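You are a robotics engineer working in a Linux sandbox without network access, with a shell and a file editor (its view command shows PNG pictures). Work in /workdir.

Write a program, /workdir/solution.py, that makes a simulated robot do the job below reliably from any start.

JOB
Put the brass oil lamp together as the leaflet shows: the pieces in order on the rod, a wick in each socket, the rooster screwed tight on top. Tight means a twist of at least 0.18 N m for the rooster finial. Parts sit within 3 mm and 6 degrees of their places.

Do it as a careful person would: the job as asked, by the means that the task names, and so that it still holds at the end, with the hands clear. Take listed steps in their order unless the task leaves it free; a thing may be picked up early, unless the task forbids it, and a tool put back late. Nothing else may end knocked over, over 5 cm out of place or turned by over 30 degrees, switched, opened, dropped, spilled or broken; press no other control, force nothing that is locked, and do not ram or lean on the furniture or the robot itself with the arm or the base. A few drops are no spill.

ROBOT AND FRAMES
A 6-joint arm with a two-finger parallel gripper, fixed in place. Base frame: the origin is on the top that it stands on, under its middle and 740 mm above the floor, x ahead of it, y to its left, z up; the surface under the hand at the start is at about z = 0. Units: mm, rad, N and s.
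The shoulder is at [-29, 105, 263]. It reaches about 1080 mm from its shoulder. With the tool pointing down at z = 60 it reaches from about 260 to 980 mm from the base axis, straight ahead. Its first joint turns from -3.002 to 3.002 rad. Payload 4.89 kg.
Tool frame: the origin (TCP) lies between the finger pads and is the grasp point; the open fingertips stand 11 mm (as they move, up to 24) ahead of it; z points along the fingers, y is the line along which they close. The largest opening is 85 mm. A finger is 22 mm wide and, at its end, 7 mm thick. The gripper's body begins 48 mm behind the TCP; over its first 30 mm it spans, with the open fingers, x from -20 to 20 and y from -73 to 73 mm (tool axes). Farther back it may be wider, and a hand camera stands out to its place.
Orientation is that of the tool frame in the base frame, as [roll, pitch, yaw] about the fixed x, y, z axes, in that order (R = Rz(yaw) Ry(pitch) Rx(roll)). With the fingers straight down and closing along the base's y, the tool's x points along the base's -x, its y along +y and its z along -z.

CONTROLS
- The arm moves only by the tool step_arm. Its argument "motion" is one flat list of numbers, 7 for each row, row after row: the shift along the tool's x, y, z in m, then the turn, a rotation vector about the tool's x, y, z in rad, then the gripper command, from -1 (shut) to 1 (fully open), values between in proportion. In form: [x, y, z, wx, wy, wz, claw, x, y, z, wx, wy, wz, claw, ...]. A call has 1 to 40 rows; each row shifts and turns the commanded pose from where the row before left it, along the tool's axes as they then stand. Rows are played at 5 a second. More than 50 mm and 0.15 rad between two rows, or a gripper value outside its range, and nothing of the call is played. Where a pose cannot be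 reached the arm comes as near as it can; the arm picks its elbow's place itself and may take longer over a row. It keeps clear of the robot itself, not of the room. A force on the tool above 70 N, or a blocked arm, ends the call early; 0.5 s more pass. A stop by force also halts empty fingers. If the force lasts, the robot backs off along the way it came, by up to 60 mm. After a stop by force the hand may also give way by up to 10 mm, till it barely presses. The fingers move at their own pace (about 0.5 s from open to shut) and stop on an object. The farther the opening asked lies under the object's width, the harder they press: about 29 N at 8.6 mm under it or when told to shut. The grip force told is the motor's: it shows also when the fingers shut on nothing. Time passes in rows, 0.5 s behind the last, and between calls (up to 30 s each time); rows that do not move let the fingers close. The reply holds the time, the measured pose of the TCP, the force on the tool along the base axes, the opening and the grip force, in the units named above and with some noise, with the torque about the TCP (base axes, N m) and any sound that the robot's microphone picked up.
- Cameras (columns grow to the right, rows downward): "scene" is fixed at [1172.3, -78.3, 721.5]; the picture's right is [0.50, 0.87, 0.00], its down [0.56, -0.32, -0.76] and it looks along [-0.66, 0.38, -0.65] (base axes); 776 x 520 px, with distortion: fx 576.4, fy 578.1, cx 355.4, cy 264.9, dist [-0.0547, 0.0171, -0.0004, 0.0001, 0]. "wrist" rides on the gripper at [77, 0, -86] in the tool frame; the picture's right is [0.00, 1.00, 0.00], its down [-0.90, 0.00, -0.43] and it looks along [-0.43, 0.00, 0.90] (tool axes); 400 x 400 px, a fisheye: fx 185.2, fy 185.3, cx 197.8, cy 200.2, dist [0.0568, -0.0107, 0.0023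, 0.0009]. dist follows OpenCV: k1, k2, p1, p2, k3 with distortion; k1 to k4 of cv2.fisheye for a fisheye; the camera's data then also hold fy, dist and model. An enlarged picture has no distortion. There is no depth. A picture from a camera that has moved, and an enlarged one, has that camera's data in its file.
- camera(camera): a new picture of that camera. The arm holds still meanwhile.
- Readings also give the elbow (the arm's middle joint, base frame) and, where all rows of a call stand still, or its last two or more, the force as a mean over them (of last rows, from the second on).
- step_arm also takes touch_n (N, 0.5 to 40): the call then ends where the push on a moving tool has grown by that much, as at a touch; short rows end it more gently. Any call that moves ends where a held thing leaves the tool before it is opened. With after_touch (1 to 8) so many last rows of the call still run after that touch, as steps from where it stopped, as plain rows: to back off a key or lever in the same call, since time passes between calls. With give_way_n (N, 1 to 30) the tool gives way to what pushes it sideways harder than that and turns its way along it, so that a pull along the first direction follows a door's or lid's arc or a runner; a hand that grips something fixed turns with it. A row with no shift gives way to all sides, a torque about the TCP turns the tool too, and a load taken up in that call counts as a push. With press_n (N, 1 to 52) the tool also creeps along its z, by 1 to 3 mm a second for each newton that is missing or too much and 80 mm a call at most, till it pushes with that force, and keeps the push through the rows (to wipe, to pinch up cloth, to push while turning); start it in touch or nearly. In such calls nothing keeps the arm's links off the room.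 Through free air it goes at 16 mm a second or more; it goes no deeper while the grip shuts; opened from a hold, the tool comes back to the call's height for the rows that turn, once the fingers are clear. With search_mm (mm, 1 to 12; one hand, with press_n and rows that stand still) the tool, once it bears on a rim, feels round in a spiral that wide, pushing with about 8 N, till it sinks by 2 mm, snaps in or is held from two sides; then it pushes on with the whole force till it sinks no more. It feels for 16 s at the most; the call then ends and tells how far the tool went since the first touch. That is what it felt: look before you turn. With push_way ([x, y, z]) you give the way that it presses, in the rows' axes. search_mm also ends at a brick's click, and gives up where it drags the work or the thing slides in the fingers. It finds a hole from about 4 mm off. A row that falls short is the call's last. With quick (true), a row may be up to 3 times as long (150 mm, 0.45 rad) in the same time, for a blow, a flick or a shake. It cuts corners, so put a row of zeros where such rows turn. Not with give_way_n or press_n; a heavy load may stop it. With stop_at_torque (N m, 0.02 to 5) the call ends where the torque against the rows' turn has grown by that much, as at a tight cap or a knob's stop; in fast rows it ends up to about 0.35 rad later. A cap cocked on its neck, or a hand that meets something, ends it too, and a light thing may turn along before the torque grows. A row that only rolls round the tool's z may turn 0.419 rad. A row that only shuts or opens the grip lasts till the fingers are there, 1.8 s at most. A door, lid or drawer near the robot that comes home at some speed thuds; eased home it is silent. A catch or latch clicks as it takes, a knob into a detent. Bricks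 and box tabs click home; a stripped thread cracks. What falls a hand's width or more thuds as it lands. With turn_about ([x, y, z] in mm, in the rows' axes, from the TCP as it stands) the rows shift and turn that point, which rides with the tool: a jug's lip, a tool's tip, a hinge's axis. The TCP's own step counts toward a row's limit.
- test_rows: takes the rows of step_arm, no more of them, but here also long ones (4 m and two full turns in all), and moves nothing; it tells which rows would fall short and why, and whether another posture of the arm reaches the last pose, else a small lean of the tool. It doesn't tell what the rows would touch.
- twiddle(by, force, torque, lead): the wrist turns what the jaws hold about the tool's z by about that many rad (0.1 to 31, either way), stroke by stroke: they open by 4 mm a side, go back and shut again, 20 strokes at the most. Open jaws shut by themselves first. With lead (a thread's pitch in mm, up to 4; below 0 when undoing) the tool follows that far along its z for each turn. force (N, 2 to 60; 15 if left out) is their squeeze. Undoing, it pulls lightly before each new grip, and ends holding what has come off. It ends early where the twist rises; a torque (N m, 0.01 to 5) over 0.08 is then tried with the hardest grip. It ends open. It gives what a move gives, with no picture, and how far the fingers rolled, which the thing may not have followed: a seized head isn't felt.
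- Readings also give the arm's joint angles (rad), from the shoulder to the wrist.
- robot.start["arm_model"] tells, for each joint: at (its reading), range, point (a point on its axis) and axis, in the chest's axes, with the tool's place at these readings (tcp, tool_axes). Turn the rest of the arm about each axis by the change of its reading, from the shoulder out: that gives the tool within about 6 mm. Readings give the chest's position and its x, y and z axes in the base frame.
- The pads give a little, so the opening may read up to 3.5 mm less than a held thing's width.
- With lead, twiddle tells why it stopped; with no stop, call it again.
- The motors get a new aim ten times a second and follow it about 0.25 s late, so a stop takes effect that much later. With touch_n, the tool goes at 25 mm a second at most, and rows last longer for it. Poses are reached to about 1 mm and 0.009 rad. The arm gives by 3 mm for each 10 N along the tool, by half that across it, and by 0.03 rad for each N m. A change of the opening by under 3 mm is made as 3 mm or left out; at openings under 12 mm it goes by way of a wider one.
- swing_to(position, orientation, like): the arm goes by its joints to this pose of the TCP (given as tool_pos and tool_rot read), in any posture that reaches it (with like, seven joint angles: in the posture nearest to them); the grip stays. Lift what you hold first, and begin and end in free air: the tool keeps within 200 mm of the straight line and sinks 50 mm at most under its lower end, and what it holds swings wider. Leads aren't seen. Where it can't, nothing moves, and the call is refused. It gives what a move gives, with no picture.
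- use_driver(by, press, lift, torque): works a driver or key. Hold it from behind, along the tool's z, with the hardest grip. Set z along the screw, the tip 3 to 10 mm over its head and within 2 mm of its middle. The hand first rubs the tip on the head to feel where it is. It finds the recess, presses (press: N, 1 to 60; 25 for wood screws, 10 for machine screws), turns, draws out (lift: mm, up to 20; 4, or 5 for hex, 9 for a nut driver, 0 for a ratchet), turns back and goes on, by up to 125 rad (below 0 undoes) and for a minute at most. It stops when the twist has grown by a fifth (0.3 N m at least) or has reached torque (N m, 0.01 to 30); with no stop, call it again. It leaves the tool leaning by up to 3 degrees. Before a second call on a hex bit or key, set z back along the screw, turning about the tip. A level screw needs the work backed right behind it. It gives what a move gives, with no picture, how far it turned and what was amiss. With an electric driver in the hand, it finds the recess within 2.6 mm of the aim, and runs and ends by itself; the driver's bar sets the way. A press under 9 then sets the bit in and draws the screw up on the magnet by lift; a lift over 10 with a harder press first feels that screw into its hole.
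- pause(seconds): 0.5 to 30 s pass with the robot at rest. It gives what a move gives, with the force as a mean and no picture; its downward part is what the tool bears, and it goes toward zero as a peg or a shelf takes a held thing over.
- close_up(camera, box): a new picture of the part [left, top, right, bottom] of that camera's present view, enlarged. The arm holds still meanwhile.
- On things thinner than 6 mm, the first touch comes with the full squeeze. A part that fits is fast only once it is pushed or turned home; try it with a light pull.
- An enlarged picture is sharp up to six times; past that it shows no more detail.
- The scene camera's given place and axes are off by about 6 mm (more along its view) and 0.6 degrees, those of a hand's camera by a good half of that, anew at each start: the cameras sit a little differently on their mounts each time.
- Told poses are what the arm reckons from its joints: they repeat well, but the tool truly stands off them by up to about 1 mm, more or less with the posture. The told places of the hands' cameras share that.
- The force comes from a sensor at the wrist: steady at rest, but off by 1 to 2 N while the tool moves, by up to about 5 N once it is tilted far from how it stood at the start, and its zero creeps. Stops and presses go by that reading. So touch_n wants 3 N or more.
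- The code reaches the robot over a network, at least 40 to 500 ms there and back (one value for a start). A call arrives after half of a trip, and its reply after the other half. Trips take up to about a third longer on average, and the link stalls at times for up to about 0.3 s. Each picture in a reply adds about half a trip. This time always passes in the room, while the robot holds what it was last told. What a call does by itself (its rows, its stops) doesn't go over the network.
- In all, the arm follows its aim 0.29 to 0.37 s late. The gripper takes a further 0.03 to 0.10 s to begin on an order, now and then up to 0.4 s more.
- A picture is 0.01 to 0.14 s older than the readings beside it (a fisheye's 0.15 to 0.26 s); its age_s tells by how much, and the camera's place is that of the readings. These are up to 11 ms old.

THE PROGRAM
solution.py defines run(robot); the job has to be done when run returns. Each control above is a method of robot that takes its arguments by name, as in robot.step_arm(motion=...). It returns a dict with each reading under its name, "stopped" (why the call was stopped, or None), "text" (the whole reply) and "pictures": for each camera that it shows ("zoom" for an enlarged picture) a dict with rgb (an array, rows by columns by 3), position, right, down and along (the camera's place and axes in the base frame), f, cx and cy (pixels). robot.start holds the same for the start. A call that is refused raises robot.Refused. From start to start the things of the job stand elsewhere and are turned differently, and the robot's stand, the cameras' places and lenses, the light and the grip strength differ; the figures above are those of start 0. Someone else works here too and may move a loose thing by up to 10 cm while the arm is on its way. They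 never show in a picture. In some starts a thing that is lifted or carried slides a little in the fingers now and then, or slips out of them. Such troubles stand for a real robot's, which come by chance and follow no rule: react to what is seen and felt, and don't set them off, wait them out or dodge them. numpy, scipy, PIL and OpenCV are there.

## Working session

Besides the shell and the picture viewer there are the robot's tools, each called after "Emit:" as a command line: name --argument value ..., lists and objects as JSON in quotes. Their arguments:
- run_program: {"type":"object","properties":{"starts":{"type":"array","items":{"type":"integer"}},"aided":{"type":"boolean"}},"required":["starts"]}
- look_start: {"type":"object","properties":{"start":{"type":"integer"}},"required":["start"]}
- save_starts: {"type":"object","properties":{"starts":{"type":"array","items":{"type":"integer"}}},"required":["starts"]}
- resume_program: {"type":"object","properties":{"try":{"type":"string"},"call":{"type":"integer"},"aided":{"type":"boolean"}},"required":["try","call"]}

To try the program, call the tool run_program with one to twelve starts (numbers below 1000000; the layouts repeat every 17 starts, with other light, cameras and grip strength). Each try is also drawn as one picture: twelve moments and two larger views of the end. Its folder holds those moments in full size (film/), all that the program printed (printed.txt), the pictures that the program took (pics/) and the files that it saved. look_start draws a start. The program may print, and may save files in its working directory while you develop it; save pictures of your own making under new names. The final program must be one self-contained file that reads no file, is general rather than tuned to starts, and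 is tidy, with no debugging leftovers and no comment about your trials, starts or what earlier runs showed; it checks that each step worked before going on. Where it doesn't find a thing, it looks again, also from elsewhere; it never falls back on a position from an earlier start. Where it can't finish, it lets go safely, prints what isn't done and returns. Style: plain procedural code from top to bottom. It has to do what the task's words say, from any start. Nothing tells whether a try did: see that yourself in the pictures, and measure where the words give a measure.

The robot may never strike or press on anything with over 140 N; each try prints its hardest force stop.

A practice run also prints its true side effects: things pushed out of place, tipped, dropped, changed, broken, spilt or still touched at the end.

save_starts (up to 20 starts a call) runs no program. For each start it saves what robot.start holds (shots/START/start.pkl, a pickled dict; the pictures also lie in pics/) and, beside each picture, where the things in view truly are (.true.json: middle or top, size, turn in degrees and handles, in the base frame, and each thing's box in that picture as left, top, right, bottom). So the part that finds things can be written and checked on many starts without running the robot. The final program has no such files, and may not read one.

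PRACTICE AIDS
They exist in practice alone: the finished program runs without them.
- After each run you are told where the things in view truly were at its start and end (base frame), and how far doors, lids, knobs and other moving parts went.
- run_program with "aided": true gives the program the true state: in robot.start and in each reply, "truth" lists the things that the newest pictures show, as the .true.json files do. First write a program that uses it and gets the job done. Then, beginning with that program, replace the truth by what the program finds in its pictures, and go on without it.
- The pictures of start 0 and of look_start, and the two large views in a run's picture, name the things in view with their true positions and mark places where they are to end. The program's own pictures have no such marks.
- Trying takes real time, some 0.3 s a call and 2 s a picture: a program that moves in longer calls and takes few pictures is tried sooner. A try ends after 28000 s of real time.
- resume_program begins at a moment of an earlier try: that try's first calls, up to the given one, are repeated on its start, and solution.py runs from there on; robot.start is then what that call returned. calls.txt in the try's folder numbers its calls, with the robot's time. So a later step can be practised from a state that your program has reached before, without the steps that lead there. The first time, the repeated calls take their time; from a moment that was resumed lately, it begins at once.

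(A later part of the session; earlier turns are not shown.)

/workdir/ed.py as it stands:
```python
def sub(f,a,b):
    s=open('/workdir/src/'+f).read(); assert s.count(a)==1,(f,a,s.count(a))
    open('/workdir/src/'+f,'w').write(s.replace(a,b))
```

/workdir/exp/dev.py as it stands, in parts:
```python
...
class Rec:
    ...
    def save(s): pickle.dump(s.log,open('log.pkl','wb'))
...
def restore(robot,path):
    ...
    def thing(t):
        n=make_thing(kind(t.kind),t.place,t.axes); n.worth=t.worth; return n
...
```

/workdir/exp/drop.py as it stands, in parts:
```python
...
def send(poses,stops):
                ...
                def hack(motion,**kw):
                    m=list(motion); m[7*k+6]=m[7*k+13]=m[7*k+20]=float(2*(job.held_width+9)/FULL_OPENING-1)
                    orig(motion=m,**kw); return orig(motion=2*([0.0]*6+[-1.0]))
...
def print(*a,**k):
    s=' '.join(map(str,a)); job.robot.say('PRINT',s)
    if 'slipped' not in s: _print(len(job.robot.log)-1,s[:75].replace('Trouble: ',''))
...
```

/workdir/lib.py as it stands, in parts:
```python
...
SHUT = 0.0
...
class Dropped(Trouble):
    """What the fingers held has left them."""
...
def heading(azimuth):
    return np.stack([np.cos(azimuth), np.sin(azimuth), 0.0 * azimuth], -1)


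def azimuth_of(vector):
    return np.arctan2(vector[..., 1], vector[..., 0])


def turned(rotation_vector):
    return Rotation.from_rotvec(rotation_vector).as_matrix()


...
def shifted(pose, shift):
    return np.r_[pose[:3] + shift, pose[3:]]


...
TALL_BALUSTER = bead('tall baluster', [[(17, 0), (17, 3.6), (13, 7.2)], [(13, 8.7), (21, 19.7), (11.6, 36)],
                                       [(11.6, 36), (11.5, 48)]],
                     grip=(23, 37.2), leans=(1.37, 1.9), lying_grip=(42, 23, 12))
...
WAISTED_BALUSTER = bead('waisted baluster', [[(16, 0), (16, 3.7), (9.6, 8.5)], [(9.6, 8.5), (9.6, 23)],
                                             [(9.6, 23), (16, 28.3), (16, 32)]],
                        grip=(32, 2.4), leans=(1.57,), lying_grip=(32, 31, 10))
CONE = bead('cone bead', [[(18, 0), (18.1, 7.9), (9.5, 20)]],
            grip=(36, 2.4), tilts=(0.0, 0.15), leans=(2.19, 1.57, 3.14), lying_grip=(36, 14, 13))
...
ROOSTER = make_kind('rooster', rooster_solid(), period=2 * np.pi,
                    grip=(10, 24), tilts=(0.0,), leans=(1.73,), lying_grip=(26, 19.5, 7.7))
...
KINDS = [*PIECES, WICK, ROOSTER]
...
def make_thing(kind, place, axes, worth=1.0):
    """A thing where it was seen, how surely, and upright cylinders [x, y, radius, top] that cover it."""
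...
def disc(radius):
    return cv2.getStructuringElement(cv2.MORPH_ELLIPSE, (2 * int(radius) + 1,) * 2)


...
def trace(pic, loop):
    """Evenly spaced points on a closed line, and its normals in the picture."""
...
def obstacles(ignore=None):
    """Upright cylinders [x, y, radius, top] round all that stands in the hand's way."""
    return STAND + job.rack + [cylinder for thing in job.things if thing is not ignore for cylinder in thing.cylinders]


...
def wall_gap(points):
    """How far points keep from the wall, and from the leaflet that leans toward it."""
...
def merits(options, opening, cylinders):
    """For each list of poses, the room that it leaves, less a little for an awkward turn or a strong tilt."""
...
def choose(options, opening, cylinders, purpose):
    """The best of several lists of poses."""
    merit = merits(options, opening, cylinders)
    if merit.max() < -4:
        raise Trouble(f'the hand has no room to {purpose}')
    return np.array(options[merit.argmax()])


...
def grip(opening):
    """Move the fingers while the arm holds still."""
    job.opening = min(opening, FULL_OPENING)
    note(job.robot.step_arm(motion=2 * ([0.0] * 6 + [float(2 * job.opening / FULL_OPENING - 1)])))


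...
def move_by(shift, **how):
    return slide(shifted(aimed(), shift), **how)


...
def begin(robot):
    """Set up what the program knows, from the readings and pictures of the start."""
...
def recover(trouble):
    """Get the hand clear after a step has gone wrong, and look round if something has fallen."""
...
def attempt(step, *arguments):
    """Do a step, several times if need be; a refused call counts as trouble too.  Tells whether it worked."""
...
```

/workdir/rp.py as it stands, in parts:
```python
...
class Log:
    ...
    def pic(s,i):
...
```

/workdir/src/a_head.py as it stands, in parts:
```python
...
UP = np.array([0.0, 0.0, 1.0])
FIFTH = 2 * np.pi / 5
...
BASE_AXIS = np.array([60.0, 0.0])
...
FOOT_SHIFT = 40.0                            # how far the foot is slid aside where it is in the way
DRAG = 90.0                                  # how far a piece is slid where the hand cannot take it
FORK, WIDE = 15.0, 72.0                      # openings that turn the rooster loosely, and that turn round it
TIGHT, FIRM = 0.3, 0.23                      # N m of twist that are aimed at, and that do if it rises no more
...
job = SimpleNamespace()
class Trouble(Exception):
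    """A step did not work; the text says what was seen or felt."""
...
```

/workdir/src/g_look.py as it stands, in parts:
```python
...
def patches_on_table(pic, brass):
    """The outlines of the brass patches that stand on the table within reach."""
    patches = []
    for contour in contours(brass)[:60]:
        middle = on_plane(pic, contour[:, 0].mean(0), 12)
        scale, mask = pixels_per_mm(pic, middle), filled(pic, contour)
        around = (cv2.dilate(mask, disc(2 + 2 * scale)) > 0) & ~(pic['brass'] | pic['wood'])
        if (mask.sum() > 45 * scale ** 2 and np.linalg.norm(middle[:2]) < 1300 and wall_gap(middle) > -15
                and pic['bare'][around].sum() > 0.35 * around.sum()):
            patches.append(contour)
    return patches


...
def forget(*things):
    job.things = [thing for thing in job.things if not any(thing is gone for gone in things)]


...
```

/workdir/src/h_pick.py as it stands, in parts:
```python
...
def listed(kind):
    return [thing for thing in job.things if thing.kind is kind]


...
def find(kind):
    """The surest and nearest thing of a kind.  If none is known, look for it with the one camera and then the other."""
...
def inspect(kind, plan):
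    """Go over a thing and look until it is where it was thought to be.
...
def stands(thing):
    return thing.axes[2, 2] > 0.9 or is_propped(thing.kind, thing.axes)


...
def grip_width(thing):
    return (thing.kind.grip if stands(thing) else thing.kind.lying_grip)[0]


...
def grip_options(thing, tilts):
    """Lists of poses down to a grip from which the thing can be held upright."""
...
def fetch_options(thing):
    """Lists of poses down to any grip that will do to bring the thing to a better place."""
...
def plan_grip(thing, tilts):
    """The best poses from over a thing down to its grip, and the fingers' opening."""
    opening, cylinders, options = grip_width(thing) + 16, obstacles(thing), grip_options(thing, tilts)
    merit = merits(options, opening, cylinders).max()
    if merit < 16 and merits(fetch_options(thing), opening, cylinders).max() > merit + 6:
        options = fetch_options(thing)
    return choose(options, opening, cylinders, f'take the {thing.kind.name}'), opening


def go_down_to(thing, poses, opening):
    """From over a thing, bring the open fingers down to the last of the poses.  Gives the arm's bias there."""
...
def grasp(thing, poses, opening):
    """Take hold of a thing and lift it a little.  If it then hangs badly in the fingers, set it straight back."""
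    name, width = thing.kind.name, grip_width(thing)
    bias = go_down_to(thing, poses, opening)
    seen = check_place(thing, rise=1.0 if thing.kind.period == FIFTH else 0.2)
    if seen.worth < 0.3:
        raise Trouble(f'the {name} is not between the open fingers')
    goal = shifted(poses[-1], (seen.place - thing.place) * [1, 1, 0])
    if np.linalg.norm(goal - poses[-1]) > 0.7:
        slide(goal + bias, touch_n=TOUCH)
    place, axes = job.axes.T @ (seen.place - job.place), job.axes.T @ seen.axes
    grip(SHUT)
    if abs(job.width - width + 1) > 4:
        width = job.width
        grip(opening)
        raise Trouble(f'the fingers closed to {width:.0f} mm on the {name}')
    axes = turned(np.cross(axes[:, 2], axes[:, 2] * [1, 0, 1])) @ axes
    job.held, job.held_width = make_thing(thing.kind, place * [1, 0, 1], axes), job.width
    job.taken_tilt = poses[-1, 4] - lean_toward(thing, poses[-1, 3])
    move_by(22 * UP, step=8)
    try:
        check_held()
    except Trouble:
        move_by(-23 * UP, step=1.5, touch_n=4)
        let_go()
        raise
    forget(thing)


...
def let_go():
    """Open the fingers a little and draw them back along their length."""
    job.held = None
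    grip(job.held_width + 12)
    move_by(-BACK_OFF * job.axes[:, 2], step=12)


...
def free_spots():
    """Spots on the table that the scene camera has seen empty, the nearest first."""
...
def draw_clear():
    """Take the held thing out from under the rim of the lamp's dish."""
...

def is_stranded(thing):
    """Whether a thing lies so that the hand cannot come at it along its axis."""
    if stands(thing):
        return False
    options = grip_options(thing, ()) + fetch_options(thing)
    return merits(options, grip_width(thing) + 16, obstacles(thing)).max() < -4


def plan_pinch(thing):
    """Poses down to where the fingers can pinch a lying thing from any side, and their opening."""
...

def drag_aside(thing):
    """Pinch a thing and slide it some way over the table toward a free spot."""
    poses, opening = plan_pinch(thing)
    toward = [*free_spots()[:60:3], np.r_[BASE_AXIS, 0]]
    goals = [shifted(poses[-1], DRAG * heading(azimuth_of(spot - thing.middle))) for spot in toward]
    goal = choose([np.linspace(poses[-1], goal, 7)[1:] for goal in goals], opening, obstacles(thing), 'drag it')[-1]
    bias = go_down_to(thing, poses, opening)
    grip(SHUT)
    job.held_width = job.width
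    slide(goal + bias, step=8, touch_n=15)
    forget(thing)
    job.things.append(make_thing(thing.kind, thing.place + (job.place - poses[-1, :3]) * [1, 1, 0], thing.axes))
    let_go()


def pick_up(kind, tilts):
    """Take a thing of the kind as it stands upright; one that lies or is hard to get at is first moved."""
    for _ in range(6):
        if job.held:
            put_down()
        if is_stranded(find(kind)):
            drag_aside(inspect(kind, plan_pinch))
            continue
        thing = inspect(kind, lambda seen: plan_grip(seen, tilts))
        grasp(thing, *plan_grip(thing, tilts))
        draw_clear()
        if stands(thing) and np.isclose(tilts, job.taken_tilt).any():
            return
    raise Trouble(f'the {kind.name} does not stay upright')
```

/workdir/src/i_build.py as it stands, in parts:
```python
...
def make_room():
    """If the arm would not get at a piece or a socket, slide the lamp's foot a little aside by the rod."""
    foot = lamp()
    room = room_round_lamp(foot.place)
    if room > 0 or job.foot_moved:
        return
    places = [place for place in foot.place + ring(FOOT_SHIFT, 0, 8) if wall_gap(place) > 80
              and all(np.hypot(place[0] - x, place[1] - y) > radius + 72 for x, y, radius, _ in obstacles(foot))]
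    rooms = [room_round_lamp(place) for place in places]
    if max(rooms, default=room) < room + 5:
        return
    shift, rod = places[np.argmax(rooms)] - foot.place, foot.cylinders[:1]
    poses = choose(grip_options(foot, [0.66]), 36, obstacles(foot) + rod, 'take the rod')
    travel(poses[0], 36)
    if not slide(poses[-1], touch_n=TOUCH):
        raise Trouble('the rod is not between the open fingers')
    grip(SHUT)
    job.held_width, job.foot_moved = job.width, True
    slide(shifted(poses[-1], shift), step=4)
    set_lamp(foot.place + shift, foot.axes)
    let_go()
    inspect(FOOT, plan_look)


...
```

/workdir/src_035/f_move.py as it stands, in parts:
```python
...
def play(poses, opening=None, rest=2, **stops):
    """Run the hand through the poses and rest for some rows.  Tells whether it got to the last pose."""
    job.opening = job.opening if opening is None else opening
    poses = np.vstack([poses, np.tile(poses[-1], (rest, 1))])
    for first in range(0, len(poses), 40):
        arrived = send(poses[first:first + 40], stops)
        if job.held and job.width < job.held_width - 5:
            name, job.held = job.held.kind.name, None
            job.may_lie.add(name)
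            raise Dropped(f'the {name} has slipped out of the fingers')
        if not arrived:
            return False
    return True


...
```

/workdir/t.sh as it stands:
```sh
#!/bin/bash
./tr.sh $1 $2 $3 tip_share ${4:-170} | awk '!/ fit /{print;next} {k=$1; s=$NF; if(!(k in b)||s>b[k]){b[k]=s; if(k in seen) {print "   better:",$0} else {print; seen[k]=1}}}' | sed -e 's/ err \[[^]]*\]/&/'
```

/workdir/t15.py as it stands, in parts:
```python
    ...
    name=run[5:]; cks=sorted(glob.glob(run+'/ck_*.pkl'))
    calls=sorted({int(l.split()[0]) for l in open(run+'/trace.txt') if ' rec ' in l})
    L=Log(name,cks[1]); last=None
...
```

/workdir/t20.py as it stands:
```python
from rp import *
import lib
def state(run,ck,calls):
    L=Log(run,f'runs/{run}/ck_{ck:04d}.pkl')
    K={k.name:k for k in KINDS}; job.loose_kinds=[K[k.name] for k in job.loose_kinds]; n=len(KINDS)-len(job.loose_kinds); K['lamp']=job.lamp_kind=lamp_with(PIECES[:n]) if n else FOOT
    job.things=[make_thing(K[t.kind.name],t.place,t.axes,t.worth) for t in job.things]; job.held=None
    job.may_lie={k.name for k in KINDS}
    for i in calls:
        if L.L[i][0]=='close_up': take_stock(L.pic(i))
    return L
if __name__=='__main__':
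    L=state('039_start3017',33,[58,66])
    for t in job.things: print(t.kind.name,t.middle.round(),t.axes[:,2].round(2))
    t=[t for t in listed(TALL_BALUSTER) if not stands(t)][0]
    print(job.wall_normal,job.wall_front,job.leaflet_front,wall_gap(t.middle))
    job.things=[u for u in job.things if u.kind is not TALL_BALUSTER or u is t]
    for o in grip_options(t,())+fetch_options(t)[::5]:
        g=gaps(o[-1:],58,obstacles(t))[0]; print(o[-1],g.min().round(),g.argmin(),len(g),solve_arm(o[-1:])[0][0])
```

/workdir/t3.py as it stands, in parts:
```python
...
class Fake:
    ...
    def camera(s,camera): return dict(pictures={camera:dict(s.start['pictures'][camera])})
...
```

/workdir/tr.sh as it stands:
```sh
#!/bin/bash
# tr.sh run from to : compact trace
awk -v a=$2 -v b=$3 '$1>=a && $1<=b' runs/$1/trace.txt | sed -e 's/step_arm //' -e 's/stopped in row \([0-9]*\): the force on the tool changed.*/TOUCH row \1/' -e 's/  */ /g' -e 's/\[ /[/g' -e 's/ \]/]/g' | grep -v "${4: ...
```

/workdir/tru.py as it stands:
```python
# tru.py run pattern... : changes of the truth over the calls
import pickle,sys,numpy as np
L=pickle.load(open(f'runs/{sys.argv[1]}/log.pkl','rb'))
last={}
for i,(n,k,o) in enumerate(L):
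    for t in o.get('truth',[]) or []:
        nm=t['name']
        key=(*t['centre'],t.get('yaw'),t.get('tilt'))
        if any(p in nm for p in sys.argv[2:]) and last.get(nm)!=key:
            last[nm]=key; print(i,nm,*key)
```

```bash
cd /workdir && python3 - <<'E'
from ed import sub
sub('g_look.py',"disc(2 + 2 * scale)) > 0) & ~(pic['brass']","disc(2 + 4 * scale)) > 0) & ~(pic['brass']")
sub('h_pick.py','''def is_stranded(thing):
    """Whether a thing lies so that the hand cannot come at it along its axis."""
    if stands(thing):
        return False
    options = grip_options(thing, ()) + fetch_options(thing)
    return merits(options, grip_width(thing) + 16, obstacles(thing)).max() < -4
''','''def room_to_take(thing):
    """The room for the hand in the best grip that will move a thing."""
    options = grip_options(thing, ()) + fetch_options(thing)
    return merits(options, grip_width(thing) + 16, obstacles(thing)).max()
''')
sub('h_pick.py','''def drag_aside(thing):
    """Pinch a thing and slide it some way over the table toward a free spot."""
    poses, opening = plan_pinch(thing)
    toward = [*free_spots()[:60:3], np.r_[BASE_AXIS, 0]]
    goals = [shifted(poses[-1], DRAG * heading(azimuth_of(spot - thing.middle))) for spot in toward]
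    goal = choose([np.linspace(poses[-1], goal, 7)[1:] for goal in goals], opening, obstacles(thing), 'drag it')[-1]
    bias''','''def plan_drag(thing, pose, opening):
    """The pose to which the hand slides a pinched thing: over the nearest free spot where it can be taken."""
    for spot in free_spots():
        shift = (spot - thing.middle) * [1, 1, 0]
        way = np.linspace(pose, shifted(pose, shift), int(np.linalg.norm(shift) / 15) + 2)[1:]
        moved = make_thing(thing.kind, thing.place + shift, thing.axes)
        if merits([way], opening - 12, obstacles(thing))[0] > -4 and room_to_take(moved) > 8:
            return way[-1]
    raise Trouble(f'there is no free way to slide the {thing.kind.name}')


def drag_aside(thing):
    """Pinch a lying thing that the hand cannot come at along its axis, and slide it over the table."""
    poses, opening = plan_pinch(thing)
    goal = plan_drag(thing, poses[-1], opening)
    bias''')
sub('h_pick.py',"if is_stranded(find(kind)):","if not stands(find(kind)) and room_to_take(find(kind)) < -4:")
sub('a_head.py',"DRAG = 90.0                                  # how far a piece is slid where the hand cannot take it\n","")
E
./build.sh; cat > t22.py <<'E'
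# random landing places of dropped pieces: can the program take them?
from t20 import *
import collections,sys
rng=np.random.default_rng(int(sys.argv[1])); res=collections.Counter(); bad=[]
for run in sorted(glob.glob('runs/039_*'))[int(sys.argv[1])%2::2]:
    name=run[5:]
    for l in open(run+'/trace.txt'):
        if 'CHECKPOINT mount' in l or 'CHECKPOINT start_rooster' in l:
            i=int(l.split()[0]); piece=l.split('mount ')[1].strip() if 'mount' in l else 'rooster'
            L=state(name,i,[]); kind={k.name:k for k in KINDS}[piece]
            if not listed(kind): continue
            old=listed(kind)[0]; forget(old); base=list(job.things); foot=listed(job.lamp_kind)[0]
            for rep in range(int(sys.argv[2])):
                job.things=list(base)
                for _ in range(100):
                    p=old.place*[1,1,0]+(foot.place-old.place)*[1,1,0]*rng.uniform(0,0.5)+np.r_[rng.normal(0,60,2),0]
                    rest=kind.rests[0 if kind.period==FIFTH else rng.integers(kind is ROOSTER,len(kind.rests))]; ax=turned(rng.uniform(0,6.28)*UP)@rest
                    p[2]=-(kind.points@ax[2]).min(); t=make_thing(kind,p,ax); P=np.vstack(t.parts)
                    if wall_gap(t.middle)>0 and all((np.hypot(P[:,0]-x,P[:,1]-y)>r).all() and np.hypot(*t.middle[:2]-(x,y))>r for x,y,r,top in obstacles() if top<60 or r>54 and top==105): break
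                job.things.append(t); job.place=t.middle+100*UP
                try:
                    if not stands(t) and room_to_take(t)<-4:
                        poses,op=plan_pinch(t); g=plan_drag(t,poses[-1],op); r='drag'
                    else: plan_grip(t,kind.tilts); r='grip'
                except Trouble as e:
                    r=str(e).replace(kind.name,''); near=min((np.linalg.norm(u.middle[:2]-t.middle[:2]),u.kind.name) for u in base)
                    bad.append((name,i,kind.name,t.middle.round(),stands(t),r,round(near[0]),near[1],round(float(wall_gap(t.middle))),round(np.hypot(*t.middle[:2]-BASE_AXIS))))
                res[r]+=1
print(res)
for b in bad: print(*b)
E
(python3 t22.py 0 6 > v/o0.txt 2>&1 &  python3 t22.py 1 6 > v/o1.txt 2>&1; wait); cat v/o0.txt v/o1.txt
```

```text
1882 solution.py
Counter({'grip': 172, 'drag': 5, 'there is no free way to slide the ': 2, 'the hand has no room to take the ': 1})
039_start3013 404 waisted baluster [ 885. -184.   16.] False there is no free way to slide the  66 rooster 154 845
039_start3013 695 cone bead [ 511. -125.   14.] False the hand has no room to take the  116 lamp 127 468
039_start3013 695 cone bead [595. -23.  18.] False there is no free way to slide the  162 lamp 10 535
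Counter({'grip': 199, 'the hand has no room to take the ': 2, 'drag': 2, 'there is no free way to slide the ': 1})
039_start3012 92 flat collar [433. 261.  23.] False the hand has no room to take the  75 rooster 235 456
039_start3012 603 ball bead [332. 255.  17.] False the hand has no room to take the  39 rooster 235 373
039_start3020 449 waisted baluster [675. 478.  16.] False there is no free way to slide the  207 wick 236 779
```

```bash
cd /workdir && python3 - <<'E'
from ed import sub
sub('h_pick.py',"cylinders).max() > merit + 6:","cylinders).max() > merit + 6 * (merit > 0):")
E
./build.sh; cat > t23.py <<'E'
from t20 import *
for name,i,kind,xy in [('039_start3020',449,WAISTED_BALUSTER,(675,478)),('039_start3013',404,WAISTED_BALUSTER,(885,-184)),('039_start3013',695,CONE,(595,-23))]:
    L=state(name,i,[]); forget(*listed(kind)); base=list(job.things)
    print(name,[(t.kind.name,t.middle.round()[:2]) for t in base])
    for yaw in np.arange(0,6.28,0.4):
        ax=turned(yaw*UP)@kind.rests[1]; p=np.r_[xy,-(kind.points@ax[2]).min()]; p[:2]-=(kind.points@ax.T).mean(0)[:2]; t=make_thing(kind,p,ax); job.things=base+[t]; job.place=t.middle+100*UP
        r=room_to_take(t)
        if r<-4:
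            poses,op=plan_pinch(t); pose=poses[-1]; out=[]
            for spot in free_spots():
                shift=(spot-t.middle)*[1,1,0]; way = np.linspace(pose, shifted(pose, shift), int(np.linalg.norm(shift) / 15) + 2)[1:]
                m=merits([way],op-12,obstacles(t))[0]; out.append((round(m),round(room_to_take(make_thing(kind,t.place+shift,t.axes))) if m>-4 else None))
            print(round(yaw,1),round(r),pose,round(merits([poses],op,obstacles(t))[0]),len(out),sorted(out,key=lambda x:-x[0])[:4])
E
python3 t23.py; cat > t24.py <<'E'
from t20 import *
for name,ck,calls,kind in [('039_start3017',33,[58,66],TALL_BALUSTER),('039_start3019',37,[58,66],TALL_BALUSTER)]:
    L=state(name,ck,calls); t=[t for t in listed(kind) if not stands(t)][0]; job.things=[u for u in job.things if u.kind is not kind or u is t]
    poses,op=plan_pinch(t); print(room_to_take(t),poses[-1],merits([poses],op,obstacles(t)))
    try: print(plan_drag(t,poses[-1],op))
    except Trouble as e: print(e)
E
python3 t24.py
```

```text
1882 solution.py
039_start3020 [('wick', array([886., 329.])), ('wick', array([319., 117.])), ('rooster', array([469., 147.])), ('wick', array([824., 335.])), ('cone bead', array([566., 302.])), ('wick', array([817., 303.])), ('small dish', array([853., 304.])), ('lamp', array([371., 149.]))]
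1.6 -6 [675.   487.59  26.05   4.71   0.04] 32 56 [(-11, None), (-11, None), (-11, None), (-11, None)]
2.0 -6 [675.   487.59  26.05   4.71   0.04] 32 56 [(-11, None), (-11, None), (-11, None), (-11, None)]
2.4 -4 [675.   487.59  26.05   4.71   0.04] 32 56 [(-11, None), (-11, None), (-11, None), (-11, None)]
4.0 -4 [675.   487.59  26.05   4.71   0.04] 32 56 [(-11, None), (-11, None), (-11, None), (-11, None)]
4.4 -6 [675.   487.59  26.05   4.71   0.04] 32 56 [(-11, None), (-11, None), (-11, None), (-11, None)]
4.8 -7 [675.   487.59  26.05   4.71   0.04] 32 56 [(-11, None), (-11, None), (-11, None), (-11, None)]
5.2 -5 [675.   487.59  26.05   4.71   0.04] 32 56 [(-11, None), (-11, None), (-11, None), (-11, None)]
039_start3013 [('ball bead', array([-252.,  505.])), ('cone bead', array([577., -67.])), ('small dish', array([ 863., -517.])), ('rooster', array([ 906., -121.])), ('lamp', array([ 611., -185.]))]
0.8 -6 [ 881.72 -193.01   26.05    4.36   -0.04] 31 66 [(-11, None), (-11, None), (-11, None), (-11, None)]
1.2 -8 [ 881.72 -193.01   26.05    4.36   -0.04] 31 66 [(-11, None), (-11, None), (-11, None), (-11, None)]
1.6 -6 [ 881.72 -193.01   26.05    4.36   -0.04] 31 66 [(-11, None), (-11, None), (-11, None), (-11, None)]
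4.4 -7 [ 881.72 -193.01   26.05    4.36   -0.04] 31 66 [(-11, None), (-11, None), (-11, None), (-11, None)]
4.8 -7 [ 881.72 -193.01   26.05    4.36   -0.04] 31 66 [(-11, None), (-11, None), (-11, None), (-11, None)]
039_start3013 [('ball bead', array([-252.,  505.])), ('rooster', array([ 906., -121.])), ('lamp', array([ 612., -184.]))]
0.0 -11 [588.85 -30.33  26.42   4.01  -0.04] 14 71 [(-10, None), (-14, None), (-15, None), (-16, None)]
0.4 -24 [588.85 -30.33  26.42   4.01  -0.04] 14 71 [(-10, None), (-14, None), (-15, None), (-16, None)]
0.8 -29 [588.85 -30.33  26.42   4.01  -0.04] 14 71 [(-10, None), (-14, None), (-15, None), (-16, None)]
1.2 -28 [588.85 -30.33  26.42   4.01  -0.04] 14 71 [(-10, None), (-14, None), (-15, None), (-16, None)]
1.6 -24 [588.85 -30.33  26.42   4.01  -0.04] 14 71 [(-10, None), (-14, None), (-15, None), (-16, None)]
2.0 -15 [588.85 -30.33  26.42   4.01  -0.04] 14 71 [(-10, None), (-14, None), (-15, None), (-16, None)]
2.4 -4 [588.85 -30.33  26.42   4.01  -0.04] 14 71 [(-10, None), (-14, None), (-15, None), (-16, None)]
2.8 -8 [588.85 -30.33  26.42   4.01  -0.04] 14 71 [(-10, None), (-14, None), (-15, None), (-16, None)]
3.2 -26 [588.85 -30.33  26.42   4.01  -0.04] 14 71 [(-10, None), (-14, None), (-15, None), (-16, None)]
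3.6 -29 [588.85 -30.33  26.42   4.01  -0.04] 14 71 [(-10, None), (-14, None), (-15, None), (-16, None)]
4.0 -30 [588.85 -30.33  26.42   4.01  -0.04] 14 71 [(-10, None), (-14, None), (-15, None), (-16, None)]
4.4 -22 [588.85 -30.33  26.42   4.01  -0.04] 14 71 [(-10, None), (-14, None), (-15, None), (-16, None)]
4.8 -14 [588.85 -30.33  26.42   4.01  -0.04] 14 71 [(-10, None), (-14, None), (-15, None), (-16, None)]
-24.41493250916639 [  22.23 -383.83   26.06    2.97   -0.6 ] [30.83]
[ -36.99 -560.53   26.06    2.97   -0.6 ]
-11.385572765810167 [646.55  21.48  24.16   2.27  -0.04] [31.05]
there is no free way to slide the tall baluster
```

```bash
cd /workdir && python3 - <<'E'
from ed import sub
s=open('src/h_pick.py').read()
a=s.index('def plan_drag'); b=s.index('def pick_up')
s=s[:a]+'''def pinch(thing):
    """Take hold of a stranded thing from any side and lift it a little.  It may turn between the fingers."""
    poses, opening = plan_pinch(thing)
    go_down_to(thing, poses, opening)
    grip(SHUT)
    if job.width < 9:
        grip(opening)
        raise Trouble(f'the fingers closed beside the {thing.kind.name}')
    job.held = make_thing(thing.kind, job.axes.T @ (thing.place - job.place), job.axes.T @ thing.axes, 0.0)
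    job.held_width, job.taken_tilt = job.width / 2 + 4, poses[-1, 4]
    forget(thing)
    move_by(22 * UP, step=4)
    job.held_width = job.width


'''+s[b:]
open('src/h_pick.py','w').write(s)
sub('h_pick.py','''def room_to_take(thing):
    """The room for the hand in the best grip that will move a thing."""
    options = grip_options(thing, ()) + fetch_options(thing)
    return merits(options, grip_width(thing) + 16, obstacles(thing)).max()
''','''def is_stranded(thing):
    """Whether a thing lies so that the hand cannot come at it along its axis."""
    if stands(thing):
        return False
    options = grip_options(thing, ()) + fetch_options(thing)
    return merits(options, grip_width(thing) + 16, obstacles(thing)).max() < -4
''')
sub('h_pick.py','''        if not stands(find(kind)) and room_to_take(find(kind)) < -4:
            drag_aside(inspect(kind, plan_pinch))
            continue
''','''        if is_stranded(find(kind)):
            pinch(inspect(kind, plan_pinch))
            draw_clear()
            continue
''')
E
cat > exp/r12.py <<'E'
# resume just after a drop: CFG = (run, checkpoint call, step, *args)
def run(robot):
    st=dict(robot.start)
    r=robot.pause(seconds=0.5); st.update({k:v for k,v in r.items() if k!='pictures'}); st['pictures']=robot.camera(camera='wrist')['pictures']
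    robot=Rec(robot); robot.start=st
    try:
        name,ck,*step=eval(open('/workdir/cfg.txt').read())
        begin(robot); restore(robot,f'/workdir/runs/{name}/ck_{ck:04d}.pkl'); job.aim_place,job.aim_axes,job.opening=job.place,job.axes,job.width
        job.may_lie={k.name for k in KINDS}; job.held_width=25
        if DROP: recover(Dropped())
        print(attempt(*step))
    finally: robot.save()
DROP=True
E
echo "('039_start3017',33,mount,TALL_BALUSTER)" > cfg.txt; ./build.sh exp/dev.py exp/r12.py; sed -n 44,52p runs/039_start3017/calls.txt | cut -c1-100; sed -n 50,56p runs/039_start3019/calls.txt | cut -c1-100; head -3 runs/038_start30011/calls.txt | cut -c1-100;  head -5 runs/038_start30011/trace.txt | cut -c1-150; wc -l runs/03[78]_start30011/calls.txt runs/03[78]_start30011/trace.txt; grep -n "PRINT\|CHECK" runs/037_start30011/trace.txt | tail
```

```text
1935 solution.py
44 53.9 s step_arm
45 55.6 s step_arm
46 55.6 s close_up
47 57.4 s step_arm
48 58.7 s step_arm
49 60.4 s step_arm
50 63.9 s step_arm
51 69.2 s step_arm
52 69.2 s camera
50 87.4 s close_up
51 90.8 s step_arm
52 92.1 s step_arm
53 93.4 s step_arm
54 94.7 s step_arm
55 97.7 s step_arm
56 97.8 s camera
1 1.9 s step_arm
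2 2.1 s camera
3 4.6 s step_arm
0 RESUMED ELSEWHERE [ 377.02  167.26 -118.69]
1 step_arm travel<inspect t 783.9 n 4 [544.7 723.8 149.3] err [0.8 0.3 0.4] F [-1.   0.9  1.3] T [-0.18 -0.01 -0.13] w 42.1   
2   rec wrist rooster [591.1 781.3  12.7] 0.71
3 step_arm recover<attempt t 788.1 n 9 [544.2 723.5 209.1] err [0.3 0.  0.2] F [-1.2  0.6  0.3] T [-0.12 -0.09 -0.12] w 42.1   
4 step_arm travel<park t 793.7 n 24 [691.7 106.3 399.6] err [ 0.6 -0.1 -0.4] F [-0.4 -0.1 -0.1] T [-0.05 -0.04  0.01] w 42.1   
   499 runs/037_start30011/calls.txt
   594 runs/038_start30011/calls.txt
  1987 runs/037_start30011/trace.txt
   228 runs/038_start30011/trace.txt
  3308 total
1708:447 CHECKPOINT start_rooster 
1752:461 PRINT Trouble: the rooster has slipped out of the fingers.
1786:467 PRINT Trouble: the hand has no room to take the rooster.
1819:472 PRINT Trouble: the hand has no room to take the rooster.
1852:477 PRINT Trouble: the hand has no room to take the rooster.
1885:482 PRINT Trouble: the hand has no room to take the rooster.
1918:487 PRINT Trouble: the hand has no room to take the rooster.
1951:492 PRINT Trouble: the hand has no room to take the rooster.
1984:497 PRINT Trouble: the hand has no room to take the rooster.
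1987:499 PRINT Not done: start the rooster on the thread; screw the rooster down; turn the rooster tight; see to the wick in socket 1; see to the wick in socket 2; see to the wick in socket 3; see to the wick in socket 4; see to the wick in socket 5; take the hand away.
```

Emit:
resume_program --try "039_start3017" --call 48 --aided true

```text
start 3017: the program ran to its end; ended at 300 s after 109 calls; force stops 0; side effects: none; picture: runs/040_start3017/film.png
truly, at the start (base frame, mm): oil lamp foot middle [295.0, -544.0, 119.0], turned -168.0 degrees; tall baluster middle [23.0, -329.0, 24.0], turned 29.0 degrees; flat lamp collar middle [82.0, -739.0, 7.0], turned -110.0 degrees; large oil dish middle [243.0, -202.0, 14.0], turned 156.0 degrees; ball bead middle [50.0, -628.0, 13.0], turned -53.0 degrees; waisted baluster middle [98.0, -560.0, 16.0], turned -146.0 degrees; small oil dish middle [242.0, -925.0, 12.0], turned -102.0 degrees; cone bead middle [240.0, -365.0, 10.0], turned -98.0 degrees; lamp wick middle [167.0, -583.0, 18.0], turned 63.0 degrees; lamp wick middle [143.0, -405.0, 18.0], turned -176.0 degrees; lamp wick middle [244.0, -734.0, 18.0], turned -49.0 degrees; lamp wick middle [213.0, -679.0, 18.0], turned -145.0 degrees; lamp wick middle [257.0, -689.0, 18.0], turned -155.0 degrees; rooster finial middle [456.0, -715.0, 10.0], turned 22.0 degrees
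truly, at the end (base frame, mm): oil lamp foot middle [295.0, -543.0, 119.0], turned -169.0 degrees; tall baluster middle [295.0, -543.0, 64.0], turned 166.0 degrees; flat lamp collar middle [82.0, -739.0, 7.0], turned -110.0 degrees; large oil dish middle [243.0, -202.0, 14.0], turned 156.0 degrees; ball bead middle [50.0, -628.0, 13.0], turned -53.0 degrees; waisted baluster middle [98.0, -560.0, 16.0], turned -146.0 degrees; small oil dish middle [242.0, -925.0, 12.0], turned -102.0 degrees; cone bead middle [240.0, -365.0, 10.0], turned -98.0 degrees; lamp wick middle [167.0, -583.0, 18.0], turned 63.0 degrees; lamp wick middle [143.0, -405.0, 18.0], turned -176.0 degrees; lamp wick middle [244.0, -734.0, 18.0], turned -49.0 degrees; lamp wick middle [213.0, -679.0, 18.0], turned -145.0 degrees; lamp wick middle [257.0, -689.0, 18.0], turned -155.0 degrees; rooster finial middle [456.0, -715.0, 10.0], turned 22.0 degrees; lamp leaflet middle [499.0, -384.0, 133.0], turned -91.0 degrees; wick rack middle [320.0, -750.0, 7.0], turned -90.0 degrees
Trouble: the tall baluster has slipped out of the fingers.
True
```

```bash
cd /workdir && R=040_start3017; ./t.sh $R 14 80 | grep -v "share\|rec scene\|settle" | cut -c1-150 | head -70; python3 tru.py $R tall; echo "('039_start3019',37,mount,TALL_BALUSTER)" > cfg.txt
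```

```text
16 travel<inspect t 106.5 n 16 [24. -381.8 145.9] err [0.1 0.2 -0.2] F [-0.9 0.6 1.1] T [-0.15 -0.15 0.05] w 72.8 
17 rec wrist tall baluster [19.2 -383.3 20.] 0.71
18 travel<go_down_to t 109.0 n 3 [21.7 -384.4 146.1] err [-0.5 -0.5 0.] F [-0.7 0.8 1.5] T [-0.15 -0.21 0.05] w 72.8 
19 go_down_to<pinch t 113.5 n 5 [21.7 -383.7 60.8] err [-0.5 0.2 -0.3] F [-1.6 -0.2 1.9] T [-0.01 -0.39 -0.06] w 72.8 
24 grip<pinch t 121.6 n 2 [22. -384.3 26.4] err [-0.6 0.1 0.2] F [-1. 1.1 1.2] T [-0.17 -0.19 0.06] w 54.1 
25 pinch<pick_up t 123.9 n 8 [21.6 -383.9 47.5] err [-1. 0.5 -0.7] F [-1.8 0.6 -2.5] T [-0.09 -0.23 -0.03] w 54.1 
26 travel<put_down t 128.6 n 14 [-38.7 -682.5 95.4] err [0.2 0.3 -0.9] F [-1. 0.8 -2.6] T [-0.13 -0.13 -0.05] w 48.0 
27 grip<recover t 130.3 n 2 [-38.7 -682.5 95.4] err [0.2 0.3 -0.9] F [-1.3 1.2 -0.6] T [-0.17 -0.2 -0.06] w 66.9 
28 recover<attempt t 133.8 n 9 [-38.9 -682.8 155.7] err [-0. -0. -0.6] F [-1.4 0.9 0.6] T [-0.13 -0.19 -0.08] w 66.9 
29 travel<park t 138.4 n 19 [166.6 -364.9 399.4] err [0.1 -0.1 -0.6] F [-0.7 0.1 -0.5] T [0.04 -0.14 -0.01] w 66.9 
40 travel<inspect t 172.8 n 19 [-35.2 -628.7 148.3] err [0.4 -0.1 -0.3] F [-0.9 0.2 1.8] T [-0.13 -0.19 0.08] w 57.9 
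41 rec wrist tall baluster [-52.3 -634.3 20.6] 0.7
41 rec wrist ball bead [49.8 -628.1 13.] 0.51
42 travel<go_down_to t 175.4 n 3 [-35.8 -632.3 148.4] err [0.5 -1. -0.6] F [-0.8 0.2 1.2] T [-0.01 -0.19 0.] w 57.9 
43 go_down_to<grasp t 179.9 n 5 [-35.9 -631.9 63.4] err [0.4 -0.6 -0.6] F [-0.9 -0.2 1.2] T [0.04 -0.17 -0.03] w 57.9 
49 grip<grasp t 188.2 n 2 [-36.2 -631.4 29.8] err [0.3 -0.4 0.1] F [-1. -0.3 3.7] T [0.14 -0.21 -0.09] w 38.7 
50 grasp<pick_up t 189.9 n 5 [-36.1 -631.3 51.5] err [0.4 -0.3 -0.2] F [-1. 0.4 -1.9] T [-0.05 -0.23 0.03] w 38.7 
52 travel<put_down t 192.4 n 7 [-24.7 -715.3 100.6] err [0.5 -0.6 -0.5] F [-0.4 -0.6 -1.8] T [0.05 -0.14 -0.03] w 38.7 
53 put_down<pick_up t 193.7 n 3 [-24.8 -715. 65.3] err [0.4 -0.3 -0.8] F [-0.8 -0.5 -1.8] T [0.06 -0.16 -0.02] w 38.7 
54 put_down<pick_up t 195.8 n 5 [-24.3 -714.3 42.7] err [0.9 0.4 -0.4] F [-0.7 0.4 -1.] T [0.03 -0.24 0.01] w 38.7 
55 put_down<pick_up t 198.8 n 19 [-24.6 -715.3 30.] err [0.6 -0.6 10.9] F [-1.3 -0.3 0.2] T [0.09 -0.38 0.02] w 38.7 TOUCH row 12
56 grip<let_go t 200.1 n 2 [-24.6 -715.2 30.] err [0.6 -0.5 0.] F [-1.3 0.1 2.] T [0.03 -0.34 0.04] w 51.2 
57 let_go<put_down t 202.1 n 6 [0.5 -705.7 65.7] err [0.5 -0.3 -0.4] F [-0.9 0.4 0.5] T [-0.01 -0.14 0.01] w 51.2 
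58 travel<inspect t 206.7 n 19 [-50.1 -725.4 151.4] err [0.5 -0.6 -0.3] F [-0.5 -0.7 -1.8] T [0.17 -0.11 0.09] w 58.4 
59 rec wrist tall baluster [-42.4 -721.3 20.6] 0.68
59 rec wrist flat collar [78.8 -740.3 6.5] 0.83
59 rec wrist ball bead [47.1 -629.4 13.] 0.82
59 rec wrist waisted baluster [93.8 -563.3 15.9] 0.85
59 rec wrist wick [209.1 -681.5 11.6] 0.78
59 rec wrist wick [241.8 -735.5 11.6] 0.84
59 rec wrist wick [257.3 -690.2 11.6] 0.51
59 rec wrist none [162. -587. 12.]
59 rec wrist wick [142.2 -404.8 11.6] 0.65
60 travel<go_down_to t 210.5 n 3 [-52.8 -726.7 152.8] err [0.7 -0.9 -0.] F [-0. -0.3 -0.9] T [0.14 -0.08 0.07] w 58.4 
61 go_down_to<grasp t 215.0 n 5 [-52.8 -726.9 68.] err [0.7 -1.1 0.2] F [-0.5 -0.6 -0.6] T [0.09 -0.08 0.04] w 58.4 
67 grasp<pick_up t 222.6 n 3 [-50.4 -725.8 32.2] err [0.4 -0.7 -0.3] F [-1. -0.2 -1.1] T [0.1 -0.23 -0.01] w 58.4 
68 grip<grasp t 224.6 n 2 [-50.7 -725.7 32.3] err [0.1 -0.6 -0.2] F [-1.2 0.1 -0.9] T [0.02 -0.2 -0.05] w 38.7 
69 grasp<pick_up t 226.3 n 5 [-50.2 -725.4 54.6] err [0.6 -0.3 0.1] F [-0.8 -0.5 -3.8] T [0.15 -0.23 0.02] w 38.7 
71 travel<put_down t 232.1 n 22 [-31. -727.8 107.] err [0.8 -0.8 0.2] F [-1.5 1. -2.4] T [-0.1 -0.12 -0.03] w 38.7 
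72 put_down<pick_up t 233.4 n 3 [-31.4 -728. 72.2] err [0.4 -1. 0.4] F [-1.4 0.3 -1.8] T [-0.17 -0.24 -0.04] w 38.7 
74 put_down<pick_up t 235.6 n 5 [-31.4 -727.5 48.8] err [0.3 -0.4 0.1] F [-1.7 0.6 -1.8] T [-0.1 -0.3 -0.11] w 38.7 
75 put_down<pick_up t 238.6 n 19 [-31.1 -727.4 35.6] err [0.6 -0.3 10.9] F [-1.4 0.2 -1.2] T [-0.07 -0.26 -0.09] w 38.7 TOUCH row 12
76 grip<let_go t 239.9 n 2 [-31.2 -727.3 35.5] err [0.5 -0.2 -0.1] F [-0.9 0.6 0.3] T [-0.1 -0.17 -0.04] w 51.2 
77 let_go<put_down t 241.9 n 6 [-9.9 -745.3 70.9] err [0.8 -0.4 -0.3] F [-1.1 1.2 1.] T [-0.21 -0.2 -0.03] w 51.2 
78 travel<inspect t 249.9 n 36 [-31.9 -725.5 181.4] err [1.2 -0.8 -0.1] F [-1.6 0.9 0.5] T [-0.1 -0.26 -0.1] w 39.2 
79 rec wrist tall baluster [-38.7 -721.9 19.9] 0.82
79 rec wrist ball bead [50.9 -629. 13.] 0.9
80 travel<go_down_to t 252.4 n 4 [-31.1 -726.1 181.8] err [1. -0.4 -0.2] F [-1.3 0.8 0.5] T [-0.18 -0.22 0.] w 39.2 
0 tall baluster 20.0 -386.0 17.0 -10.0 107
24 tall baluster 20.0 -385.0 17.0 -10.0 107
25 tall baluster 19.0 -384.0 38.0 -10.0 107
26 tall baluster -39.0 -682.0 80.0 -60.0 90
27 tall baluster -55.0 -635.0 20.0 96.0 80
50 tall baluster -55.0 -635.0 41.0 97.0 80
52 tall baluster -43.0 -722.0 90.0 106.0 80
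53 tall baluster -43.0 -722.0 55.0 106.0 80
54 tall baluster -42.0 -721.0 32.0 106.0 80
55 tall baluster -42.0 -722.0 20.0 106.0 80
69 tall baluster -42.0 -722.0 42.0 106.0 79
71 tall baluster -39.0 -721.0 96.0 27.0 2
72 tall baluster -39.0 -721.0 61.0 28.0 2
74 tall baluster -39.0 -721.0 38.0 28.0 2
75 tall baluster -39.0 -721.0 24.0 28.0 1
76 tall baluster -39.0 -721.0 24.0 27.0 0
88 tall baluster -40.0 -721.0 24.0 28.0 0
89 tall baluster -40.0 -721.0 46.0 36.0 1
91 tall baluster 296.0 -545.0 305.0 166.0 1
93 tall baluster 264.0 -551.0 274.0 166.0 1
95 tall baluster 327.0 -540.0 274.0 166.0 1
98 tall baluster 296.0 -544.0 281.0 166.0 1
99 tall baluster 295.0 -543.0 274.0 166.0 1
100 tall baluster 295.0 -542.0 268.0 166.0 1
101 tall baluster 295.0 -543.0 266.0 166.0 1
102 tall baluster 295.0 -544.0 252.0 166.0 1
103 tall baluster 295.0 -543.0 71.0 166.0 1
104 tall baluster 295.0 -543.0 64.0 166.0 1
105 tall baluster 295.0 -543.0 64.0 166.0 0
```

Emit:
resume_program --try "039_start3019" --call 52 --aided true

```text
start 3019: the program ran to its end; ended at 248 s after 80 calls; force stops 0; side effects: none; picture: runs/041_start3019/film.png
truly, at the start (base frame, mm): oil lamp foot middle [801.0, -205.0, 119.0], turned -68.0 degrees; tall baluster middle [816.0, 64.0, 24.0], turned 178.0 degrees; flat lamp collar middle [1068.0, -28.0, 7.0], turned 75.0 degrees; large oil dish middle [555.0, -91.0, 14.0], turned -21.0 degrees; ball bead middle [626.0, 45.0, 13.0], turned 62.0 degrees; waisted baluster middle [973.0, -166.0, 16.0], turned 107.0 degrees; small oil dish middle [1076.0, -191.0, 12.0], turned 58.0 degrees; cone bead middle [792.0, -72.0, 10.0], turned -112.0 degrees; lamp wick middle [853.0, -45.0, 18.0], turned 161.0 degrees; lamp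 wick middle [767.0, 26.0, 18.0], turned -120.0 degrees; lamp wick middle [811.0, -16.0, 18.0], turned -15.0 degrees; lamp wick middle [908.0, 54.0, 18.0], turned 23.0 degrees; lamp wick middle [933.0, 20.0, 18.0], turned -110.0 degrees; rooster finial middle [895.0, 216.0, 10.0], turned 94.0 degrees; lamp leaflet middle [567.0, 253.0, 133.0], turned -3.0 degrees
truly, at the end (base frame, mm): oil lamp foot middle [771.0, -178.0, 119.0], turned -67.0 degrees; tall baluster middle [771.0, -178.0, 64.0], turned -167.0 degrees; flat lamp collar middle [1068.0, -28.0, 7.0], turned 75.0 degrees; large oil dish middle [555.0, -91.0, 14.0], turned -21.0 degrees; ball bead middle [626.0, 45.0, 13.0], turned 62.0 degrees; waisted baluster middle [973.0, -166.0, 16.0], turned 107.0 degrees; small oil dish middle [1076.0, -191.0, 12.0], turned 58.0 degrees; cone bead middle [792.0, -72.0, 10.0], turned -112.0 degrees; lamp wick middle [853.0, -45.0, 18.0], turned 161.0 degrees; lamp wick middle [767.0, 26.0, 18.0], turned -120.0 degrees; lamp wick middle [834.0, -6.0, 6.0], turned -68.0 degrees; lamp wick middle [908.0, 54.0, 18.0], turned 23.0 degrees; lamp wick middle [933.0, 20.0, 18.0], turned -110.0 degrees; rooster finial middle [895.0, 216.0, 10.0], turned 94.0 degrees; wick rack middle [1050.0, 70.0, 7.0], turned 0.0 degrees
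True
```

```bash
cd /workdir && grep -n "held_width" src/*.py exp/drop.py exp/r12.py && python3 - <<'E'
from ed import sub
sub('f_move.py',"job.width < job.held_width - 5","job.width < job.least_width")
sub('h_pick.py',"job.held, job.held_width = make_thing(thing.kind, place * [1, 0, 1], axes), job.width\n","job.held, job.least_width = make_thing(thing.kind, place * [1, 0, 1], axes), job.width - 5\n")
sub('h_pick.py',"grip(job.held_width + 12)","grip(job.width + 12)")
sub('h_pick.py',"job.held_width, job.taken_tilt = job.width / 2 + 4, poses[-1, 4]","job.least_width, job.taken_tilt = job.width / 2, poses[-1, 4]")
sub('h_pick.py',"    move_by(22 * UP, step=4)\n    job.held_width = job.width\n","    move_by(22 * UP, step=4)\n")
sub('i_build.py',"job.held_width, job.foot_moved = job.width, True","job.foot_moved = True")
sub('z_run.py',"grip(job.held_width + 12)","grip(job.least_width + 17)")
E
sed -i 's/job.held_width+9/job.width+9/' exp/drop.py; sed -i 's/job.held_width=25/job.least_width=20/' exp/r12.py; grep -n "held_width" src/*.py; sed -i 's/^DROP=True/DROP=True/' exp/r12.py; echo "('037_start30011',447,start_rooster)" > cfg.txt; ./build.sh exp/dev.py exp/r12.py; sed -n 458,463p runs/037_start30011/calls.txt
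```

```text
src/f_move.py:176:        if job.held and job.width < job.held_width - 5:
src/h_pick.py:203:    job.held, job.held_width = make_thing(thing.kind, place * [1, 0, 1], axes), job.width
src/h_pick.py:224:    grip(job.held_width + 12)
src/h_pick.py:332:    job.held_width, job.taken_tilt = job.width / 2 + 4, poses[-1, 4]
src/h_pick.py:335:    job.held_width = job.width
src/i_build.py:90:    job.held_width, job.foot_moved = job.width, True
src/z_run.py:40:        grip(job.held_width + 12)
exp/drop.py:14:                    m=list(motion); m[7*k+6]=m[7*k+13]=m[7*k+20]=float(2*(job.held_width+9)/FULL_OPENING-1)
exp/r12.py:9:        job.may_lie={k.name for k in KINDS}; job.held_width=25
1934 solution.py
458 771.8 s step_arm
459 773.5 s step_arm
460 773.7 s close_up
461 775.6 s step_arm
462 777.2 s step_arm
463 780.8 s step_arm
```

Emit:
resume_program --try "037_start30011" --call 461 --aided true

```text
start 30011: the program ran to its end; ended at 958 s after 86 calls; force stops 0; side effects: none; picture: runs/042_start30011/film.png
truly, at the start (base frame, mm): oil lamp foot middle [163.0, 554.0, 119.0], turned -33.0 degrees; tall baluster middle [172.0, 385.0, 24.0], turned -82.0 degrees; flat lamp collar middle [314.0, 746.0, 7.0], turned -117.0 degrees; large oil dish middle [-1.0, 363.0, 14.0], turned 39.0 degrees; ball bead middle [241.0, 449.0, 13.0], turned -151.0 degrees; waisted baluster middle [336.0, 662.0, 16.0], turned 35.0 degrees; small oil dish middle [85.0, 887.0, 12.0], turned -44.0 degrees; cone bead middle [368.0, 501.0, 10.0], turned -130.0 degrees; lamp wick middle [266.0, 511.0, 18.0], turned 160.0 degrees; lamp wick middle [118.0, 658.0, 18.0], turned 61.0 degrees; lamp wick middle [-11.0, 532.0, 18.0], turned -79.0 degrees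; lamp wick middle [53.0, 650.0, 18.0], turned 156.0 degrees; lamp wick middle [320.0, 905.0, 18.0], turned -165.0 degrees; rooster finial middle [538.0, 724.0, 10.0], turned -79.0 degrees
truly, at the end (base frame, mm): oil lamp foot middle [163.0, 553.0, 119.0], turned -33.0 degrees; tall baluster middle [164.0, 553.0, 64.0], turned -33.0 degrees; large oil dish middle [161.0, 548.0, 115.0], turned -28.0 degrees; ball bead middle [163.0, 553.0, 141.0], turned -148.0 degrees; waisted baluster middle [163.0, 553.0, 170.0], turned 31.0 degrees; small oil dish middle [166.0, 550.0, 198.0], turned 45.0 degrees; cone bead middle [163.0, 553.0, 219.0], turned -115.0 degrees; lamp wick middle [158.0, 595.0, 123.0], turned -95.0 degrees; lamp wick middle [202.0, 572.0, 123.0], turned -22.0 degrees; lamp wick middle [121.0, 560.0, 123.0], turned 171.0 degrees; lamp wick middle [144.0, 515.0, 123.0], turned -103.0 degrees; lamp wick middle [194.0, 522.0, 123.0], turned -102.0 degrees; rooster finial middle [165.0, 553.0, 268.0], turned 160.0 degrees; wick rack middle [198.0, 792.0, 7.0], turned 45.0 degrees
Trouble: the rooster has slipped out of the fingers.
True
```

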